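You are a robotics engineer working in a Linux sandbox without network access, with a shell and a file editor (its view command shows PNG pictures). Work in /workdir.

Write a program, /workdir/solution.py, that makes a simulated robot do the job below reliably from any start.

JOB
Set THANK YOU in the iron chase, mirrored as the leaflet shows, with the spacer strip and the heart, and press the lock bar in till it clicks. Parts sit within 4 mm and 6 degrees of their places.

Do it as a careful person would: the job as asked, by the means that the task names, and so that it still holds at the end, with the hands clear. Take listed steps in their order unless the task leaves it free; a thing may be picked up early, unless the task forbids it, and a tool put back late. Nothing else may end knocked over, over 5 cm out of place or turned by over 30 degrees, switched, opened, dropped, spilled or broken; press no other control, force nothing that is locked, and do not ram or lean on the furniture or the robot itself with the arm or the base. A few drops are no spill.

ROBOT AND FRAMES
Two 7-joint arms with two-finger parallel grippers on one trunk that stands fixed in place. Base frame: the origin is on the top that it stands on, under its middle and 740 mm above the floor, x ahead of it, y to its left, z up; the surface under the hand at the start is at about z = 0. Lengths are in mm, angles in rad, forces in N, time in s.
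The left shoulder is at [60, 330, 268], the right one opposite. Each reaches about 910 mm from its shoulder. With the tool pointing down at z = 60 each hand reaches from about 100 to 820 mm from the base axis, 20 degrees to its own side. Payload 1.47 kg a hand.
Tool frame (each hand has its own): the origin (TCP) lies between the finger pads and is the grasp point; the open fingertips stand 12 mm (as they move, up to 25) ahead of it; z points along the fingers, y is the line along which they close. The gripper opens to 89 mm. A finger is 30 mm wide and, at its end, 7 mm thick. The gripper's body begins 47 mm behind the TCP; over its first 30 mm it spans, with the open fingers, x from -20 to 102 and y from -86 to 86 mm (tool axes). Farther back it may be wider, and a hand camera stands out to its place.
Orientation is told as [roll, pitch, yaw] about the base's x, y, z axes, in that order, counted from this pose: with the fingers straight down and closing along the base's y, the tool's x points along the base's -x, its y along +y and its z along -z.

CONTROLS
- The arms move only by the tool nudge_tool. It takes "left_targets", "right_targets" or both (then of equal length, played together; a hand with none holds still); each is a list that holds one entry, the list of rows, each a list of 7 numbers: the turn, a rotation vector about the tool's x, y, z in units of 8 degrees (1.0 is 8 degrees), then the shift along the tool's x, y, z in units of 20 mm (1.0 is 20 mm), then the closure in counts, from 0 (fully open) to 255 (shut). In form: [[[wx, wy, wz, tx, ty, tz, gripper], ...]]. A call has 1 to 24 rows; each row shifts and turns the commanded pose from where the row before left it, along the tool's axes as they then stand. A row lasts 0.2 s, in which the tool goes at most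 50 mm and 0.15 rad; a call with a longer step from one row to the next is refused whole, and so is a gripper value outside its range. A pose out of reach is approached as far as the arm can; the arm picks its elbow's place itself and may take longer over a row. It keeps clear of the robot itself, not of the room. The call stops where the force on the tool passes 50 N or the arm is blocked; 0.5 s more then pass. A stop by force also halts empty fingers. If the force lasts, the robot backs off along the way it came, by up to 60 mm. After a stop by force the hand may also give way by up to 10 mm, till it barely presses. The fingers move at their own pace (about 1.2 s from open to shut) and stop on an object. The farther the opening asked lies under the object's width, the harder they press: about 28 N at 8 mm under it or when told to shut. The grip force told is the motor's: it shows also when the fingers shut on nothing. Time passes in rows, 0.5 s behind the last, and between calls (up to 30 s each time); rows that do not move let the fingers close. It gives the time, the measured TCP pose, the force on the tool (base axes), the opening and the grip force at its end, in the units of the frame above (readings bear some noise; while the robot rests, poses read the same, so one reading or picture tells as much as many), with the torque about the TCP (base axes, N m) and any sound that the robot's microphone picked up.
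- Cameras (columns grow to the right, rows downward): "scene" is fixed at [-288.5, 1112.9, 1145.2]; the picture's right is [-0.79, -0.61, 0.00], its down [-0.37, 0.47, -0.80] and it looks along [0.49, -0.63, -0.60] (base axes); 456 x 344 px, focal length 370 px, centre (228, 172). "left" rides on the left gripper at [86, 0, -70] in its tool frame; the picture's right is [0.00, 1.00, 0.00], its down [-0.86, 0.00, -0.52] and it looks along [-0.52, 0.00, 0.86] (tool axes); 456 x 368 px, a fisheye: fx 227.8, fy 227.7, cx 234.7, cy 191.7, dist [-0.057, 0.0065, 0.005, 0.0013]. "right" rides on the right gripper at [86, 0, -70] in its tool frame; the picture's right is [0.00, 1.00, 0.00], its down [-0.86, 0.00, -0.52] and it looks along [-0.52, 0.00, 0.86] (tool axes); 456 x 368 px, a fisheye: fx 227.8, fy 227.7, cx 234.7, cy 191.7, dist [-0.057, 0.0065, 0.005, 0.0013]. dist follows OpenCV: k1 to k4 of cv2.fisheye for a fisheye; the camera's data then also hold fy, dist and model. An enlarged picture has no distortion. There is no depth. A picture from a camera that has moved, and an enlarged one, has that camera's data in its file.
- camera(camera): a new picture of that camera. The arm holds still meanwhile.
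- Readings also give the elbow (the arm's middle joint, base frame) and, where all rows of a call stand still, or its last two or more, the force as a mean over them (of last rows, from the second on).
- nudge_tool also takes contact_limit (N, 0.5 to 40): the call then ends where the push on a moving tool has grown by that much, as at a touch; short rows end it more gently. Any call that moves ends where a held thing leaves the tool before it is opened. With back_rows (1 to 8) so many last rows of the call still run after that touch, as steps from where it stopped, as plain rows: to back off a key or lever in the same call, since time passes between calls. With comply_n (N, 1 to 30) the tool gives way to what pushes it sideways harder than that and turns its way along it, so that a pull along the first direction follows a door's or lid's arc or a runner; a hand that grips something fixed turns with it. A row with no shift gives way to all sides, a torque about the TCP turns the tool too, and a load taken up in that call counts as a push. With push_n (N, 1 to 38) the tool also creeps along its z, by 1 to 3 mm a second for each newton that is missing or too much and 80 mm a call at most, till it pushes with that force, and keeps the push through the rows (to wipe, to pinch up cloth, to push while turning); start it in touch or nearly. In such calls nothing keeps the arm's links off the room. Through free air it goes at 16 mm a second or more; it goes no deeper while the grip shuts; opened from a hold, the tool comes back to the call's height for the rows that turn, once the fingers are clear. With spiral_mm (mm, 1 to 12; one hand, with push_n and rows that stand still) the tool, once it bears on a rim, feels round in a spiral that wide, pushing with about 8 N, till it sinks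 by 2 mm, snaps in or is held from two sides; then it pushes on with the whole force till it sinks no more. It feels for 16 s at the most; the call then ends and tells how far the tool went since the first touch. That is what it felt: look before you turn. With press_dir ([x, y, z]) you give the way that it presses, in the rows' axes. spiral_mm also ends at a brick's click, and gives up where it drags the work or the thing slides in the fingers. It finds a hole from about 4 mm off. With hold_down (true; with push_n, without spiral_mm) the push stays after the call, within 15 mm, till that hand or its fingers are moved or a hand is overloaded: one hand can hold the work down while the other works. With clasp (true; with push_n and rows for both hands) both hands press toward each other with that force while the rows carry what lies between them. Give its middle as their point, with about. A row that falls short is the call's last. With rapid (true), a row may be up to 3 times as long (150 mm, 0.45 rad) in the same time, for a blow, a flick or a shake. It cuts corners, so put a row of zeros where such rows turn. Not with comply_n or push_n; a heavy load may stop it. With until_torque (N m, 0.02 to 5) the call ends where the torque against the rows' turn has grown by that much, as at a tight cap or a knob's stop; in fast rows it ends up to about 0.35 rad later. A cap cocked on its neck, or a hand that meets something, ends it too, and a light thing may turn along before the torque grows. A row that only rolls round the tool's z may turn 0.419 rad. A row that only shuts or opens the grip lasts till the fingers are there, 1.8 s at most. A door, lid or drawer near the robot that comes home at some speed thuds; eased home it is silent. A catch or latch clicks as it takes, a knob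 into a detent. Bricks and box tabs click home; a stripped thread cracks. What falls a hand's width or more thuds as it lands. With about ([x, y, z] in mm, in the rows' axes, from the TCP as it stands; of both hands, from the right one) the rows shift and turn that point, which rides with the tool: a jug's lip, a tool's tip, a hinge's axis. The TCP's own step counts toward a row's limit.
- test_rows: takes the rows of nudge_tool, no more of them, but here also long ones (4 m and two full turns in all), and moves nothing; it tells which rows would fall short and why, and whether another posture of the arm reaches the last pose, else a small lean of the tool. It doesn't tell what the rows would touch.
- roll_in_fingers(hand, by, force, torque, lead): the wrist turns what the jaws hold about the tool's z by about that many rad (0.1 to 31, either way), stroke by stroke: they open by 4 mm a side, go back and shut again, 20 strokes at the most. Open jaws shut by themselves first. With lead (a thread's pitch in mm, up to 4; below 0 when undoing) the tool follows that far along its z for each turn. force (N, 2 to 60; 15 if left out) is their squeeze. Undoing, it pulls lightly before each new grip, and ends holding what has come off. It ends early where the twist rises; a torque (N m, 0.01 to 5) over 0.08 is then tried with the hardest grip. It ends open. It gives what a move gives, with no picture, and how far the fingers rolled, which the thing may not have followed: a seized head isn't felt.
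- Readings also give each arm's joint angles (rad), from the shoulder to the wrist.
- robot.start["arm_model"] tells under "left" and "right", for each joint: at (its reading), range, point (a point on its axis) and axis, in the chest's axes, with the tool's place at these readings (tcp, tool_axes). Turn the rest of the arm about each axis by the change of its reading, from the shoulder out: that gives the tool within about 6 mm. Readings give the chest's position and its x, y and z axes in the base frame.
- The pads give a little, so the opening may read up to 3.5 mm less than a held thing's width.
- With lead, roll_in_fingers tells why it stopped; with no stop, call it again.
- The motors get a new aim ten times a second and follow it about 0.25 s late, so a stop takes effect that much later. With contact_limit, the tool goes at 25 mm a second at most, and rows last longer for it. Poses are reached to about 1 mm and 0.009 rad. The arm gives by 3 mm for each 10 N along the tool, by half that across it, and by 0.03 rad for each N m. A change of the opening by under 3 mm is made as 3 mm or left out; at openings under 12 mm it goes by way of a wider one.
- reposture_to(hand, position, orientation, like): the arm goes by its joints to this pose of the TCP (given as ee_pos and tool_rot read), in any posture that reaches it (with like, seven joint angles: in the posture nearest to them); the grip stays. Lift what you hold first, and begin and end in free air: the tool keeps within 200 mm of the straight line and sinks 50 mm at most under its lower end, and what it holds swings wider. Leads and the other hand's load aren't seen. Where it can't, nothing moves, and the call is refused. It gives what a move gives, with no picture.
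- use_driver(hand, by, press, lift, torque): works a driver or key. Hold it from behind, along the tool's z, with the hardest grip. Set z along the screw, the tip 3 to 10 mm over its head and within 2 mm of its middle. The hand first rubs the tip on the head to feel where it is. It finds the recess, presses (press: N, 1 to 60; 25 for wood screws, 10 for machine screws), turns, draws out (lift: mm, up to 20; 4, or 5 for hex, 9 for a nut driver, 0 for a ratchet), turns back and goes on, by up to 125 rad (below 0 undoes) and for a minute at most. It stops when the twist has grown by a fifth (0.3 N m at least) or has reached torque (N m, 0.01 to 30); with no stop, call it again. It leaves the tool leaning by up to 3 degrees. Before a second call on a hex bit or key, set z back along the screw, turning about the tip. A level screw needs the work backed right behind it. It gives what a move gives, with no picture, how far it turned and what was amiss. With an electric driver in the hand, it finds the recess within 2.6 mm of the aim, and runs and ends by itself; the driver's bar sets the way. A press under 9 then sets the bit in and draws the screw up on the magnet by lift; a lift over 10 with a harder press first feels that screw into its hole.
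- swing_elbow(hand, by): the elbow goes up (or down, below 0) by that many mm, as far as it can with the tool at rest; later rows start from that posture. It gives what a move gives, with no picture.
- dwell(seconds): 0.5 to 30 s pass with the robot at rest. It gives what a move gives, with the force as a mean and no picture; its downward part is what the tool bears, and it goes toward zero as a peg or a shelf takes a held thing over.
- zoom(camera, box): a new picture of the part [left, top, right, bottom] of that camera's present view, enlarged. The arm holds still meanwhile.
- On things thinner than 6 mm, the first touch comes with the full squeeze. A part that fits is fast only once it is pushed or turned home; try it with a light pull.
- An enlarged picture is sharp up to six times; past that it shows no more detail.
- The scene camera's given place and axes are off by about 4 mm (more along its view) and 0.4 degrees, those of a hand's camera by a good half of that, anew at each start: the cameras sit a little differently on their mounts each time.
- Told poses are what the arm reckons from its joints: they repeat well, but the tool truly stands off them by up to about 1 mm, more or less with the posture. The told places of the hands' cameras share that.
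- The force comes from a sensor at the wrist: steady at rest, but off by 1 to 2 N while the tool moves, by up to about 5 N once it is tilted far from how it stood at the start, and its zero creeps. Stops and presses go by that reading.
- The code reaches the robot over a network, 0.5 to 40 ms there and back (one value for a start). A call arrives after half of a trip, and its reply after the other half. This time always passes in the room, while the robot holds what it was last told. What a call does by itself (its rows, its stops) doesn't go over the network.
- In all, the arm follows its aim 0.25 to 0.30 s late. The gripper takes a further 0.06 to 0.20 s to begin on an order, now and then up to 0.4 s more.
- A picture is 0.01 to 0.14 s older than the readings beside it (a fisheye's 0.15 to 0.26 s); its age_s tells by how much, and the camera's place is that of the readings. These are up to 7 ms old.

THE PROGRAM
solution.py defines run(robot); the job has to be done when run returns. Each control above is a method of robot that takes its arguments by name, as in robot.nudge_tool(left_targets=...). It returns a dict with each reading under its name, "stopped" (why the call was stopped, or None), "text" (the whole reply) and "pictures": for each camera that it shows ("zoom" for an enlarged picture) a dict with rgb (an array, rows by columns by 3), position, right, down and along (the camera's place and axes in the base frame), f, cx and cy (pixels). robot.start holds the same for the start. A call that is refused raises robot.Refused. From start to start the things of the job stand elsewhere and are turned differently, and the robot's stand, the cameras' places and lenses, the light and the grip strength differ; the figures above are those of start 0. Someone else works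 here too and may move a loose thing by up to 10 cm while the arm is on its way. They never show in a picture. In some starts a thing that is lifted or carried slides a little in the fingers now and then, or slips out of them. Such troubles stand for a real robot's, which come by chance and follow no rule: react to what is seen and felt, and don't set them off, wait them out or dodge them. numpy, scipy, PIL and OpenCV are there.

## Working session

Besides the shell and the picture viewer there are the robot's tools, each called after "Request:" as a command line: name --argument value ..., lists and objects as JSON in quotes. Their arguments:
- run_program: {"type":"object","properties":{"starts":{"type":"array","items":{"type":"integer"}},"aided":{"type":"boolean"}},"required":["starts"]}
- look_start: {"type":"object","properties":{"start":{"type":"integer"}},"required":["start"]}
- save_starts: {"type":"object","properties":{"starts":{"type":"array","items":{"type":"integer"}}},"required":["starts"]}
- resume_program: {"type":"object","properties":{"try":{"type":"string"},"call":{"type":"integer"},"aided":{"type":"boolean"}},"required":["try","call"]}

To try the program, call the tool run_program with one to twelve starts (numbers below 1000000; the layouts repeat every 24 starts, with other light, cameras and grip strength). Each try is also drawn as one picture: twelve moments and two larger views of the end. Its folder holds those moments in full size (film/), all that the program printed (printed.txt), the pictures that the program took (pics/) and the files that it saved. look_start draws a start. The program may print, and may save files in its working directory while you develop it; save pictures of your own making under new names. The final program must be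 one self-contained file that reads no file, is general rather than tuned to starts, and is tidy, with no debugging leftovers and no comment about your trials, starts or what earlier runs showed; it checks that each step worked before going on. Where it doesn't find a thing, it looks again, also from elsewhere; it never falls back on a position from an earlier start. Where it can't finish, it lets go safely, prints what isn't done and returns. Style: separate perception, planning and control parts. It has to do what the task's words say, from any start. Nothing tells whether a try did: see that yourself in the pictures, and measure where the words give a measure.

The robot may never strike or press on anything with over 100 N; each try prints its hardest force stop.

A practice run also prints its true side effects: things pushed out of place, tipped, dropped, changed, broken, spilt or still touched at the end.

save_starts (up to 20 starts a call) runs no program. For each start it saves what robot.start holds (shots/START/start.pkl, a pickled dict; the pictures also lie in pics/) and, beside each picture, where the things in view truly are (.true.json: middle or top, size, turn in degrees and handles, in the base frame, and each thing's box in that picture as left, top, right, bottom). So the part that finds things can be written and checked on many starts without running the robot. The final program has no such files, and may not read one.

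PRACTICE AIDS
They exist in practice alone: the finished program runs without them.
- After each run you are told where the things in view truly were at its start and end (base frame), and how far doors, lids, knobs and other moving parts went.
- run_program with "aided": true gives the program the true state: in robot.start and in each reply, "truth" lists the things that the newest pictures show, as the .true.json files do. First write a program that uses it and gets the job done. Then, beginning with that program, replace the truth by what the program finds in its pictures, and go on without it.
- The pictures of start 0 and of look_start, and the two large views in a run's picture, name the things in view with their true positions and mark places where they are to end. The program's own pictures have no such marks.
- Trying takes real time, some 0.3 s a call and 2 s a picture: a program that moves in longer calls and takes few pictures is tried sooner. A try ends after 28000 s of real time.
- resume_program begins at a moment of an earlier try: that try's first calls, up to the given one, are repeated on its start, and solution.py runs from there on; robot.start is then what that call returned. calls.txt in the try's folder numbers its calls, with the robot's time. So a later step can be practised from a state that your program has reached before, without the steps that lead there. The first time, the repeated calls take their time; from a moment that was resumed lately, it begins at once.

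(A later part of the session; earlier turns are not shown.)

```bash
cd /workdir && cat src/d_planning.py
```

```text
class World:
    """Where things were seen last."""

    def __init__(self, columns):
        self.columns = columns      # where the arms stand
        self.mat = None
        self.leaflet = None
        self.chase = None
        self.loose = {}             # poses in the base frame
        self.seated = {}            # how far each sticks out of its slot, to the left and the foot
        self.lost = {}              # near which point to look for a thing
        self.glimpsed = set()       # what has not been seen from close by yet
        self.blocked = []           # places on the mat at which something unseen was felt
        self.refuted = []           # (part, point) where a closer look or the fingers found nothing

    def knows(self, shape):
        if shape is CHASE:
            return self.chase is not None and CHASE not in self.lost
        return shape in self.loose or shape in self.seated

    def lose(self, shape, point):
        self.loose.pop(shape, None)
        self.lost[shape] = point

    def refute(self, shape, point):
        self.lose(shape, point)
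        self.refuted.append((shape, point))

    def from_slot(self, shape):
        """A loose part's pose, counted from its slot."""
        slot = self.chase @ slot_of(shape)
        return inverse(slot) @ nearest_twin(shape, self.loose[shape], slot)

    def misfit(self, shape):
        """How far a loose part is from lying flat in its slot; up to 1 it counts as set.

        One that rests on the rim or on another part lies much higher or more aslant than that.
        """
        frame = self.from_slot(shape)
        return max(*abs(frame[:3, 3]) / (10, 3.5 if shape is SPACER else 10, 6.5),
                   distance(frame, np.eye(4))[1] / 0.22)

    def over_bed(self, frame):
        return self.chase is not None and all(abs(inverse(self.chase) @ frame)[:2, 3] < BED)

    def askew(self, shape):
        """Whether a loose block lies flat in the bed, about the right way round, but not home."""
        frame = self.from_slot(shape)
        flat = shape.relief and frame[2, 2] > 0.97 and abs(frame[2, 3]) < 6.5
        return bool(flat and self.over_bed(self.loose[shape]) and abs(heading(frame)) < 0.5
                    and max(*abs(frame[:2, 3]) / 5, abs(heading(frame)) / 0.08) > 1)

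    def spacer_gap(self):
        """How far the spacer stands from its slot, if it stands in the chase; else None."""
        frame = self.from_slot(SPACER)
        gap = -frame[1, 3]
        shift, angle = distance(frame, pose(-gap * Y))
        return gap if -2 < gap < 26 and shift < 5 and angle < 0.15 else None

    def count_as_set(self, shape):
        low = shape.corners(self.from_slot(shape)).min(0)
        self.seated[shape] = np.minimum(low + shape.half, 0)[:2]
        del self.loose[shape]
        self.glimpsed.discard(shape)

    def contents(self):
        return [part for shape in self.seated for part in placed(slot_of(shape), shape.boxes)]

    def loose_boxes(self, *without):
        return [part for shape, frame in self.loose.items() if shape not in without
                for part in placed(frame, shape.boxes)]

    def things(self, *without):
        if self.chase is None:
            return self.loose_boxes(*without)
        return self.loose_boxes(*without) + placed(self.chase, chase_boxes() + self.contents())

    def supports(self, shape, frame):
        """The planes on which a part with about this middle and heading may rest."""
        if self.over_bed(frame):
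            return [self.chase @ pose(BED_Z * Z)]
        level = pose(frame[:3, 3] * (1, 1, 0), rotation(heading(frame) * Z))
        middle, half = self.mat
        if shape.relief:
            inside = min(half[:2] - abs(inverse(middle) @ level)[:2, 3])
            return [pose(MAT_TOP * Z)] * int(inside > -8) + [level] * int(inside < 8)
        steps = np.arange(-70, 71, 5)
        points = apply(inverse(middle) @ level, np.outer(steps, X))
        on_mat = steps[(abs(points[:, :2]) < half[:2]).all(1)]
        if len(on_mat) < 2:
            return [level]
        slope = MAT_TOP / (70 + abs(on_mat).min())
        tipped = level @ pose(70 * slope * Z, rotation(-slope * np.sign(on_mat.mean()) * Y))
        return [pose(MAT_TOP * Z)] * int(abs(on_mat).min() < 15) + [tipped] * (len(on_mat) < 18)

    def leaflet_boxes(self):
        """The room behind the leaflet's front, which leans back by about 35 degrees."""
        if not self.leaflet:
            return []
        x, low, high = self.leaflet
        return placed(pose((x - 6, 0, 0), rotation(0.6 * Y)),
                      [box((0, low - 25, -20), (150, high + 25, 340))])

    def robot_boxes(self, point):
        """The robot's mast, and its round columns as they face the point."""
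        mast = [box((-110, -46, 0), (46, 46, 105)), box((-150, -18, 0), (18, 18, 600))]
        return mast + [part for at in self.columns for part in placed(
            pose((*at, 0), rotation(np.arctan2(*(point[:2] - at)[::-1]) * Z)),
            [box((-64, -45, 0), (64, 45, 14)), box((-50, -42, 0), (50, 42, 330))])]

    def obstacles(self, near, without=None):
        return ([TABLE] + ([self.mat] if self.mat else [])
                + self.leaflet_boxes() + self.robot_boxes(near) + self.things(without))

    def bare_floor(self, shape, frame):
        """The steel floor of the lock bar's empty slot looks much like the bar's back."""
        return (shape is LOCK_BAR and frame[2, 2] < 0.7 and self.knows(CHASE)
                and all(abs(inverse(self.chase @ slot_of(shape)) @ frame)[:3, 3] < (20, 6, 9)))

    def merit(self, shape, fit):
        return fit.score - 0.15 * sum(np.linalg.norm(point - fit.frame[:3, 3]) < 15
                                      for other, point in self.refuted if other is shape)

    def take_in(self, sightings):
        """Keeps the best sighting of each part that lies where a part can lie."""
        def overlap(shape, frame, boxes):
            return bool(boxes) and gaps([frame], shape.boxes, boxes)[0] < -7

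        done, taken = set(self.seated), self.leaflet_boxes()
        if self.knows(CHASE):
            done.add(CHASE)
            taken += placed(self.chase, self.contents())
        for shape, fit in sorted(sightings, key=lambda sighting: -self.merit(*sighting)):
            frame, known = fit.frame, self.loose.get(shape)
            if (shape in done or self.merit(shape, fit) < 0.55 or not -12 < frame[2, 3] < 70
                    or self.bare_floor(shape, frame)
                    or (shape is not CHASE and overlap(shape, frame, taken))):
                continue
            done.add(shape)
            self.lost.pop(shape, None)
            if shape is CHASE:
                self.chase = frame
                self.glimpsed.add(shape)
                continue
            if known is not None:
                shift, angle = distance(known, nearest_twin(shape, frame, known))
                if shift < 12 and (angle < 0.2 or shape is LOCK_BAR):
                    taken += placed(known, shape.boxes)
                    continue
                if fit.score < 0.8:
                    continue
            taken += placed(frame, shape.boxes)
            self.loose = {other: at for other, at in self.loose.items()
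                          if not overlap(other, at, placed(frame, shape.boxes))} | {shape: frame}
            self.glimpsed.add(shape)


@dataclass
class Transfer:
    """One hand takes a part and brings it to a goal: a pose on the mat, or None for its slot."""
    arm: Arm
    frame: np.ndarray       # the part's pose
    grasp: np.ndarray       # the tool's pose in the part's frame
    opening: float          # of the fingers on their way down
    cost: float
    goal: np.ndarray = None


@dataclass
class Slide:
    """Shut fingertips take a loose part through some moves, from its top or else from behind."""
    moves: list
    pokes: list             # (arm, tool pose) to begin with, the best first
    on_top: bool = True


STANDOFF = 55.0             # how far over a grasp the hand stands to look
HOVER = 36.0                # how far over its slot a part is held to look
SPACER_DIP = 0.07           # how much the spacer's right end leads on the way in
GRIP_DEPTH = {SPACER: 11.0, LOCK_BAR: 7.0}
PAD = np.array([(x, 0, -z) for x in np.arange(-13, 14, 2.0) for z in np.arange(1.5, 26, 2.0)])
MEETINGS = np.array(list(product((340, 380, 420), (-120, -60, 0, 60, 120), (85, 130, 200))))
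PASSING_OFFSET = 32.0
PRESS_LIMIT = 45.0          # N


def grip_width(shape, grasp):
    return (shape.size + shape.relief * Z) @ abs(grasp[:3, 1])


def standoff(frame, grasp):
    return frame @ pose(STANDOFF * upper_axis(frame)) @ grasp


def top_of(shape, frame):
    """The middle of a part's upper side, with z pointing out of it."""
    up = upper_axis(frame)
    middle = shape.half * up + shape.relief * (up[2] > 0) * Z
    return frame @ pose(middle, lying(shape, up)[:3, :3].T)


def next_up(up):
    """The side that a toppled block is to have on top after a quarter turn."""
    return X if up[2] else Z


def grasps(shape, up, across, depths, leans, offsets):
    """Grasps from the side `up` that close along `across`: a list of (grasp, cost).

    A depth is that of the fingers' lowest corner; an offset runs along the tool's x.
    """
    tip = fingertip((shape.size + shape.relief * Z) @ abs(across))
    middle = shape.relief / 2 * abs(across[2]) * Z
    found = []
    for sign, depth, lean, offset in product((1, -1), depths, leans, offsets):
        upright = np.c_[np.cross(up, sign * across), sign * across, -up]
        axes, slant = upright @ rotation(lean * Y), abs(np.sin(lean))
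        end = middle + up * (shape.half @ abs(up) - depth + 6 * slant) + offset * upright[:, 0]
        touching = apply(pose(end, axes), PAD)
        touching = touching[(abs(touching) < shape.half - 0.5).all(1)]
        if len(touching) > 14:
            cost = 25 / len(touching) + 0.05 * abs(touching.mean(0) @ upright[:, 0]) + 3 * slant
            found.append((pose(end - tip * axes[:, 2], axes), cost))
    return found


class Planner:
    """Chooses hands, grasps, places and ways.  It moves nothing."""

    def __init__(self, world, arms):
        self.world, self.arms = world, arms
        self.failures = {arm: [] for arm in arms}       # tool poses that came to nothing

    def reach_costs(self, arm, *stages):
        """What it costs to take the tool through its poses of the stages, one after the other."""
        costs, last = arm.costs(*stages), np.array(stages[-1])
        for tool in self.failures[arm]:
            costs += 8 * ((np.linalg.norm(last[:, :3, 3] - tool[:3, 3], axis=1) < 25)
                          & (abs(last[:, :3, :3] - tool[:3, :3]).max((1, 2)) < 0.15))
        return costs

    def entry(self, shape):
        """Where a part goes down, counted from its slot, so as to miss its neighbours."""
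        before, above = neighbours(shape)
        x, y = {SPACER: (-3.5, -17.0), LOCK_BAR: (0.0, -3.5)}.get(shape, (-4.0, -3.0))
        for other in before[-1:]:
            x += self.world.seated.get(other, 0 * X)[0]
        for line in above[-1:]:
            y += min(self.world.seated.get(other, 0 * X)[1] for other in line)
        return np.array([x, max(y, -21.0), 0.0])

    def release_heights(self, shape, tools, reserve=0.0):
        """How high over its slot a part has to be let go, held so, for the fingers to be clear."""
        obstacles = chase_boxes() + self.world.contents()
        fingers = finger_boxes(shape.size[1] + 3)
        spots = [self.entry(shape)]
        if shape is not SPACER:
            spots += [0 * X, reserve * (X - Y)]
        heights = np.full(len(tools), np.inf)
        for height in np.arange(14.0, -0.1, -0.5):
            room = [gaps(pose(spot + height * Z) @ slot_of(shape) @ np.array(tools), fingers,
                         obstacles) for spot in spots]
            heights[np.min(room, 0) > 0.9] = height
        return heights

    def seating_grasps(self, shape):
        """For each arm, the grasps with which it can put the part in its slot, cheapest first."""
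        offsets = (-24, -12, 0, 12, 24) if shape in STRIPS else (-12, -8, -5, -2, 0, 2, 5, 8, 12)
        options = grasps(shape, Z, Y, [GRIP_DEPTH.get(shape, 8.0)], (0, 0.3, -0.3, 0.55, -0.55),
                         offsets)
        tools, costs = np.array([tool for tool, _ in options]), np.array([c for _, c in options])
        heights = self.release_heights(shape, tools, reserve=2.0)
        costs += 0.4 * (heights - heights.min()) if heights.min() < np.inf else np.inf
        slot = self.world.chase @ pose(self.entry(shape)) @ slot_of(shape)
        low = np.array([slot @ pose(min(h, 14) * Z) @ tool for h, tool in zip(heights, tools)])
        obstacles = self.world.obstacles(slot[:3, 3], shape)
        costs[gaps(low, hand_boxes(shape.size[1] + 3), obstacles) < 0.3] = np.inf
        high = slot @ pose(HOVER * Z, rotation(SPACER_DIP * (shape is SPACER) * Y)) @ tools
        options = {}
        for arm in self.arms:
            total = costs + self.reach_costs(arm, high, low)
            options[arm] = [(tools[k], total[k]) for k in np.argsort(total) if total[k] < np.inf]
        return options

    def holding_costs(self, arm, shape, frames, tools):
        """What it costs to take (or leave) a part at each pose with each grasp, and how wide the
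        fingers may stand there."""
        low = np.array(frames) @ np.array(tools)
        costs = self.reach_costs(arm, [standoff(*pair) for pair in zip(frames, tools)], low)
        openings = np.zeros(len(low))
        obstacles = self.world.obstacles(low[:, :3, 3].mean(0), shape)
        widths = np.round([grip_width(shape, tool) for tool in tools], 1)
        for width, spare in product(set(widths), (14.0, 7.0)):
            rows = np.flatnonzero((widths == width) & (costs < np.inf) & (openings == 0))
            if len(rows):
                boxes = hand_boxes(width + spare) + finger_boxes(width)
                openings[rows[gaps(low[rows], boxes, obstacles) > 1.2]] = width + spare
        return np.where(openings > 0, costs + (openings < widths + 10), np.inf), openings

    def pickups(self, arm, shape, frame, options):
        """The transfers that begin with one of these grasps, as far as they are possible."""
        if not options:
            return []
        costs, openings = self.holding_costs(arm, shape, [frame] * len(options),
                                             [tool for tool, _ in options])
        return [Transfer(arm, frame, tool, opening, cost + more)
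                for (tool, cost), more, opening in zip(options, costs, openings) if more < np.inf]

    def free_places(self, shape, up):
        """Poses on the mat with the side `up` on top, between the arms and clear of all else."""
        middle, half = self.world.mat
        spots = np.array(list(product(range(250, 480, 25), range(-300, 301, 25))))
        others = (self.world.things(shape) + self.world.leaflet_boxes()
                  + [(place, shape.half + 20) for place in self.world.blocked])
        places = []
        for angle in np.arange(8) * np.pi / 4:
            frames = np.array([pose((*spot, MAT_TOP), rotation(angle * Z))
                               for spot in spots]) @ lying(shape, up)
            corners = (inverse(middle) @ frames @ np.c_[CORNERS * shape.half, np.ones(8)].T)[:, :2]
            free = np.flatnonzero((abs(corners).max(2) < half[:2] - 12).all(1)
                                  & (gaps(frames, shape.boxes, others) > 28))
            nearest = {free[np.hypot(*((spots[free] - near) * (2, 1)).T).argmin()]
                       for near in ((370, 0), (340, 130), (340, -130)) if len(free)}
            places += [frames[k] for k in nearest]
        return places

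    def putdowns(self, shape, pickups, goals):
        """Each pickup with each goal (pose, cost) at which that hand can leave the part."""
        transfers = []
        for arm in self.arms:
            pairs = list(product(sorted((one for one in pickups if one.arm is arm),
                                        key=lambda one: one.cost)[:12], goals))
            if pairs:
                costs, _ = self.holding_costs(arm, shape, [goal for _, (goal, _) in pairs],
                                              [one.grasp for one, _ in pairs])
                transfers += [replace(one, goal=goal, cost=one.cost + cost + more)
                              for (one, (goal, cost)), more in zip(pairs, costs) if more < np.inf]
        return transfers

    def resting_place(self, arm, shape, grasp):
        """Where a hand can best leave the part that it holds, or None."""
        up = upper_axis(turn(np.pi * X) @ inverse(grasp))
        goals = self.staging_goals(shape, up, self.onward_grasps(shape, up))
        goals += [(place, 50.0) for place in self.free_places(shape, up)]
        found = self.putdowns(shape, [Transfer(arm, None, grasp, 0.0, 0.0)], goals)
        return min(found, key=lambda one: one.cost).goal if found else None

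    def onward_grasps(self, shape, up):
        """For each arm, the grasps that bring a part on from lying with that side up.

        With its face up it goes to its slot.  Else a strip is taken off its middle, for the other
        hand to take over, and a block by a leaning hand that can tip it upright.
        """
        if up[2] == 1:
            return self.seating_grasps(shape)
        if shape in STRIPS:
            deepest = min(2 * shape.half @ abs(up) - 2.5, 12.0)
            options = grasps(shape, up, np.cross(up, X), [deepest], [0], [PASSING_OFFSET])
        else:
            options = grasps(shape, up, np.cross(up, next_up(up)), (26.0, 21.0, 16.0, 12.0, 8.0),
                             (0.6, -0.6, 0.97, -0.97), (-8, -4, 0, 4, 8, 14, -14, 20, -20))
            options = [(tool, cost) for tool, cost in sorted(options, key=lambda one: one[1])
                       if tool[:3, 2] @ next_up(up) < 0 and gaps(
                           [lying(shape, side) @ tool for side in (up, next_up(up))],
                           hand_boxes(grip_width(shape, tool) + 7), [TABLE]).min() > 2.5][:12]
        return {arm: [] if arm.tuck and shape in STRIPS else options for arm in self.arms}

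    def staging_goals(self, shape, up, onward):
        """Free places from which the part can go on, each with what that will cost."""
        places = self.free_places(shape, up)
        costs = np.full(len(places), np.inf)
        for arm, options in onward.items():
            for tool, cost in options[:6] if places else []:
                costs = np.minimum(costs, cost + self.holding_costs(arm, shape, places,
                                                                    [tool] * len(places))[0])
        return [(place, 4 + cost) for place, cost in zip(places, costs) if cost < np.inf]

    def transfers(self, shape, frame):
        """The ways to bring a part that lies there nearer to its slot, the best first."""
        up = upper_axis(frame)
        onward = self.onward_grasps(shape, up)
        twins = [frame] + [frame @ turn(np.pi * Z)] * int(shape.reversible and up[2] == 1)
        found = [one for arm in self.arms for twin in twins
                 for one in self.pickups(arm, shape, twin, onward[arm])]
        if shape.relief and up[2] < 1:
            found = self.putdowns(shape, found,
                                  [(place, -4.0) for place in self.free_places(shape, next_up(up))])
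        if min((one.cost for one in found), default=np.inf) > 6:
            offsets = (-55, -40, -20, 0, 20, 40, 55) if shape in STRIPS else (-14, -7, 0, 7, 14)
            options = [option for across in np.eye(3)
                       if across @ up == 0 and 2 * shape.half @ across < 60
                       for option in grasps(shape, up, across, (12.0, 7.0, 4.5),
                                            (0, 0.35, -0.35, 0.7), offsets)]
            pickups = [one for arm in self.arms
                       for one in self.pickups(arm, shape, frame, options)]
            found += self.putdowns(shape, pickups, self.staging_goals(shape, up, onward))
        return sorted(found, key=lambda one: one.cost)

    def meeting(self, shape, side, grasp):
        """Where a hand offers the strip that it holds, and the other hand's grasp on it.

        The hands lean 45 degrees apart, with their cameras toward opposite ends of the strip.
        They meet low over a free part of the mat, where a slip does least harm.
        """
        face = Z if abs(grasp[2, 1]) > 0.7 else grasp[:3, 1].round()
        taking = min((tool for tool, _ in grasps(shape, face, np.cross(face, X), [12.0], [0],
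                                                 [PASSING_OFFSET])),
                     key=lambda tool: tool[:3, 0] @ grasp[:3, 0])
        giver, taker = sorted((arm for arm in self.arms if not arm.tuck),
                              key=lambda arm: arm.side != side)
        sign = np.sign(giver.base[1])
        along, down = sign * np.sign(face @ grasp[:3, 1]) * X, unit(np.array([0, -sign, -1.0]))
        tool = pose(PASSING_OFFSET * along - 8 * down, np.c_[along, np.cross(down, along), down])
        offers = np.array([pose(point, rotation(angle * Z)) @ tool
                           for point in MEETINGS for angle in (0, 0.3, -0.3, 0.6, -0.6)])
        frames = offers @ inverse(grasp)
        takes, fallen = frames @ taking, frames.copy()
        fallen[:, 2, 3] = 20
        obstacles = self.world.obstacles(MEETINGS.mean(0), shape)
        room = np.minimum(gaps(offers, hand_boxes(55), obstacles),
                          gaps(takes, hand_boxes(55), obstacles))
        below = gaps(fallen, shape.boxes, self.world.things(shape) + self.world.leaflet_boxes())
        costs = (self.reach_costs(giver, offers, offers @ pose(-150 * Z))
                 + self.reach_costs(taker, takes @ pose(-150 * Z), takes)
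                 + 0.03 * frames[:, 2, 3] + 0.03 * np.clip(70 - below, 0, 70) + 100 * (room < 20))
        return offers[np.argmin(costs)], taking

    def stops(self, shape, plan):
        """The tool's poses at the end of a transfer: where it arrives and where it goes then."""
        if plan.goal is not None:
            return [pose(45 * Z) @ plan.goal @ plan.grasp, plan.goal @ plan.grasp]
        if upper_axis(plan.frame)[2] < 1:
            return [self.meeting(shape, plan.arm.side, plan.grasp)[0]]
        entry = self.world.chase @ pose(self.entry(shape)) @ slot_of(shape)
        return [entry @ pose(height * Z) @ plan.grasp for height in (HOVER, 6.0)]

    def pokes(self, spot, yaws, busy):
        """Tool poses that put the shut fingertips on a spot, turned by one of the yaws against
        its axes: a list of (arm, pose), the best first."""
        leans = (0.0, 0.3, -0.3, 0.55, -0.55)
        tools = np.array([spot @ turn(lean * Y) @ tool_pose(fingertip(0) * Z, yaw)
                          for yaw in yaws for lean in leans])
        costs = 5 * np.abs(leans * len(yaws))
        costs[gaps(tools, hand_boxes(0)[6:], self.world.obstacles(spot[:3, 3])) < 5] = np.inf
        return self.ranked(busy, costs, tools, pose(STANDOFF * Z) @ tools, tools)

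    def roomy(self, shape, pokes, shifts):
        """The pokes whose fingers, so shifted, touch nothing but the part; tight ones come last."""
        obstacles = self.world.obstacles(self.world.loose[shape][:3, 3], shape)
        room = [gaps([pose(shift) @ tool for shift in shifts], finger_boxes(0), obstacles).min()
                for _, tool in pokes]
        return [pokes[k] for k in np.argsort(-np.minimum(room, 4).round(), kind="stable")
                if room[k] > 0.3]

    def pokes_on(self, shape, busy):
        """The pokes that put the fingertips on top of a loose part."""
        top, yaws = top_of(shape, self.world.loose[shape]), np.arange(4) * np.pi / 2
        return self.roomy(shape, [poke for shift in (0 * X, 4 * X, -4 * X, 4 * Y, -4 * Y)
                                  for poke in self.pokes(top @ pose(shift), yaws, busy)], [0 * Z])

    def pokes_behind(self, shape, way, busy):
        """The pokes just behind a loose part from which the fingers can push it that way."""
        frame = self.world.loose[shape]
        middle = pose(frame[:3, 3], rotation(np.arctan2(way[1], way[0]) * Z))
        back, _, low = shape.corners(inverse(middle) @ frame).min(0)
        pokes = [(arm, tool) for aside in (0, 5, -5)
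                 for yaw, half in ((0, FINGER_HALF_WIDTH), (np.pi / 2, FINGER_THICKNESS))
                 for arm, tool in self.pokes(middle @ pose((back - half - 4, aside, low)),
                                             (yaw, yaw + np.pi), busy)
                 if gaps([tool], finger_boxes(0), placed(frame, shape.boxes))[0] > 0.5]
        return self.roomy(shape, pokes, [5 * Z + share * way for share in (0, 0.5, 1)])

    def slides(self, shape, moves, give):
        """Whether a loose part can make these moves, running at most `give` into anything."""
        frame = self.world.loose[shape]
        passing = np.array([np.eye(4), *moves]) @ frame
        room = np.array([gaps(passing, shape.boxes, [thing])
                         for thing in self.world.obstacles(frame[:3, 3], shape)])
        return all(room.min(1) > np.minimum(room[:, 0] - 0.5, 2) - give)

    def way_out(self, shape, busy):
        """A slide after which a part can be taken, or None.

        The mat holds a part better than the fingertips do, so there it is rather pushed.
        """
        frame = self.world.loose[shape]
        on_mat = (abs(shape.corners(frame)[:, 2].min() - MAT_TOP) < 4
                  and not self.world.over_bed(frame))
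        for on_top, length in product((not on_mat, on_mat), (15, 30, 50)):
            for angle in np.radians(np.arange(0, 360, 45 if on_top else 90)):
                way = length * rotation((heading(top_of(shape, frame)) + angle) * Z)[:, 0]
                moves = [pose(share * way) for share in (0.25, 0.5, 0.7, 1)]
                if self.slides(shape, moves, 0.0) and self.transfers(shape, moves[2] @ frame):
                    if pokes := (self.pokes_on(shape, busy) if on_top
                                 else self.pokes_behind(shape, way, busy)):
                        return Slide(moves[-1:], pokes, on_top)

    def way_in(self, shape, busy):
        """A slide that takes an askew block into its slot and aims a little beyond, or None."""
        slot, frame = self.world.chase @ slot_of(shape), self.world.from_slot(shape)
        start = *frame[:2, 3], heading(frame)
        for via in ((0, 0, 0), (-6, -6, 0), (-20, -6, 0), (-6, -25, 0), (-25, -25, 0)):
            steps = [slot @ pose((x, y, 0), rotation(angle * Z))
                     for x, y, angle in (*np.linspace(start, via, 7), (0, 0, 0), (4, 3, 0))]
            moves = np.array(steps) @ inverse(steps[0])
            if self.slides(shape, moves[:-1], 4.0):
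                return Slide(list(moves[-3:]), self.pokes_on(shape, busy))

    def ranked(self, busy, costs, tools, *stages):
        """The tool poses as (arm, pose), the cheapest first; the `busy` arm is preferred."""
        found = [(cost + 0.6 * (arm is not busy), arm, tool) for arm in self.arms
                 for cost, tool in zip(costs + self.reach_costs(arm, *stages), tools)]
        return [(arm, tool) for cost, arm, tool in sorted(found, key=lambda one: one[0])
                if cost < np.inf]

    def viewpoints(self, target, eyes, busy):
        """Tool poses that put a camera at one of the eyes with the target in plain sight:
        a list of (arm, pose), the best first."""
        tools = [pose(eye, tool[:3, :3]) @ pose(-CAMERA_IN_TOOL[:3, 3]) for eye in eyes
                 for tool in (tool_pose((0, 0, 0), yaw, pitch) for pitch in (0, 0.25)
                              for yaw in np.arange(8) * np.pi / 4)]
        sight = unit(np.array([apply(inverse(tool), target) for tool in tools])
                     - CAMERA_IN_TOOL[:3, 3])
        costs = 4 * np.linalg.norm(sight - (-0.3, 0, 0.95), axis=1)
        costs[(costs > 2.4) | (gaps(tools, hand_boxes(FULLY_OPEN),
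                                    self.world.obstacles(target)) < 15)] = np.inf
        return self.ranked(busy, costs, tools, tools)

    def routes(self, arm, start, roll, end, boxes, carried):
        """Series of waypoints round the arm's column, as low as is clear for the boxes on the tool.

        The tool may spin either way, as far as the last joint, now at `roll`, allows.
        """
        (r0, a0), (r1, a1) = arm.polar(start[:3, 3]), arm.polar(end[:3, 3])
        tilts = [rotation_vector(rotation(-tool_yaw(frame) * Z) @ frame[:3, :3] @ TOOL_DOWN)
                 for frame in (start, end)]
        obstacles = grown([TABLE], 36) + self.world.leaflet_boxes() + self.world.things(carried)
        farthest = max(start[0, 3], end[0, 3], 380)
        centring = a1 - a0 + arm.sense * roll
        off = wrap(tool_yaw(end) - tool_yaw(start) - centring)
        spins = [centring + off] + [centring + off - 2 * np.pi * np.sign(off)] * int(abs(off) > 2.3)
        for spin in spins:
            count = int(max(np.linalg.norm(end[:3, 3] - start[:3, 3]) / 30, abs(spin) / 0.12)) + 2
            way = []
            for t in np.linspace(0, 1, count):
                x, y = arm.base + (r0 + t * (r1 - r0)) * rotation((a0 + t * (a1 - a0)) * Z)[:2, 0]
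                way.append(pose((min(x, farthest), y, start[2, 3] + t * (end[2, 3] - start[2, 3])),
                                rotation((tool_yaw(start) + t * spin) * Z)
                                @ rotation(tilts[0] + t * (tilts[1] - tilts[0])) @ TOOL_DOWN))
            for height in (0, 80, 95, 110, 130, 160, 200, 260, 330):
                lifted = [raised(frame, height) for frame in way]
                if gaps(lifted, boxes, obstacles).min() > 8:
                    break
            yield lifted + [end]
```

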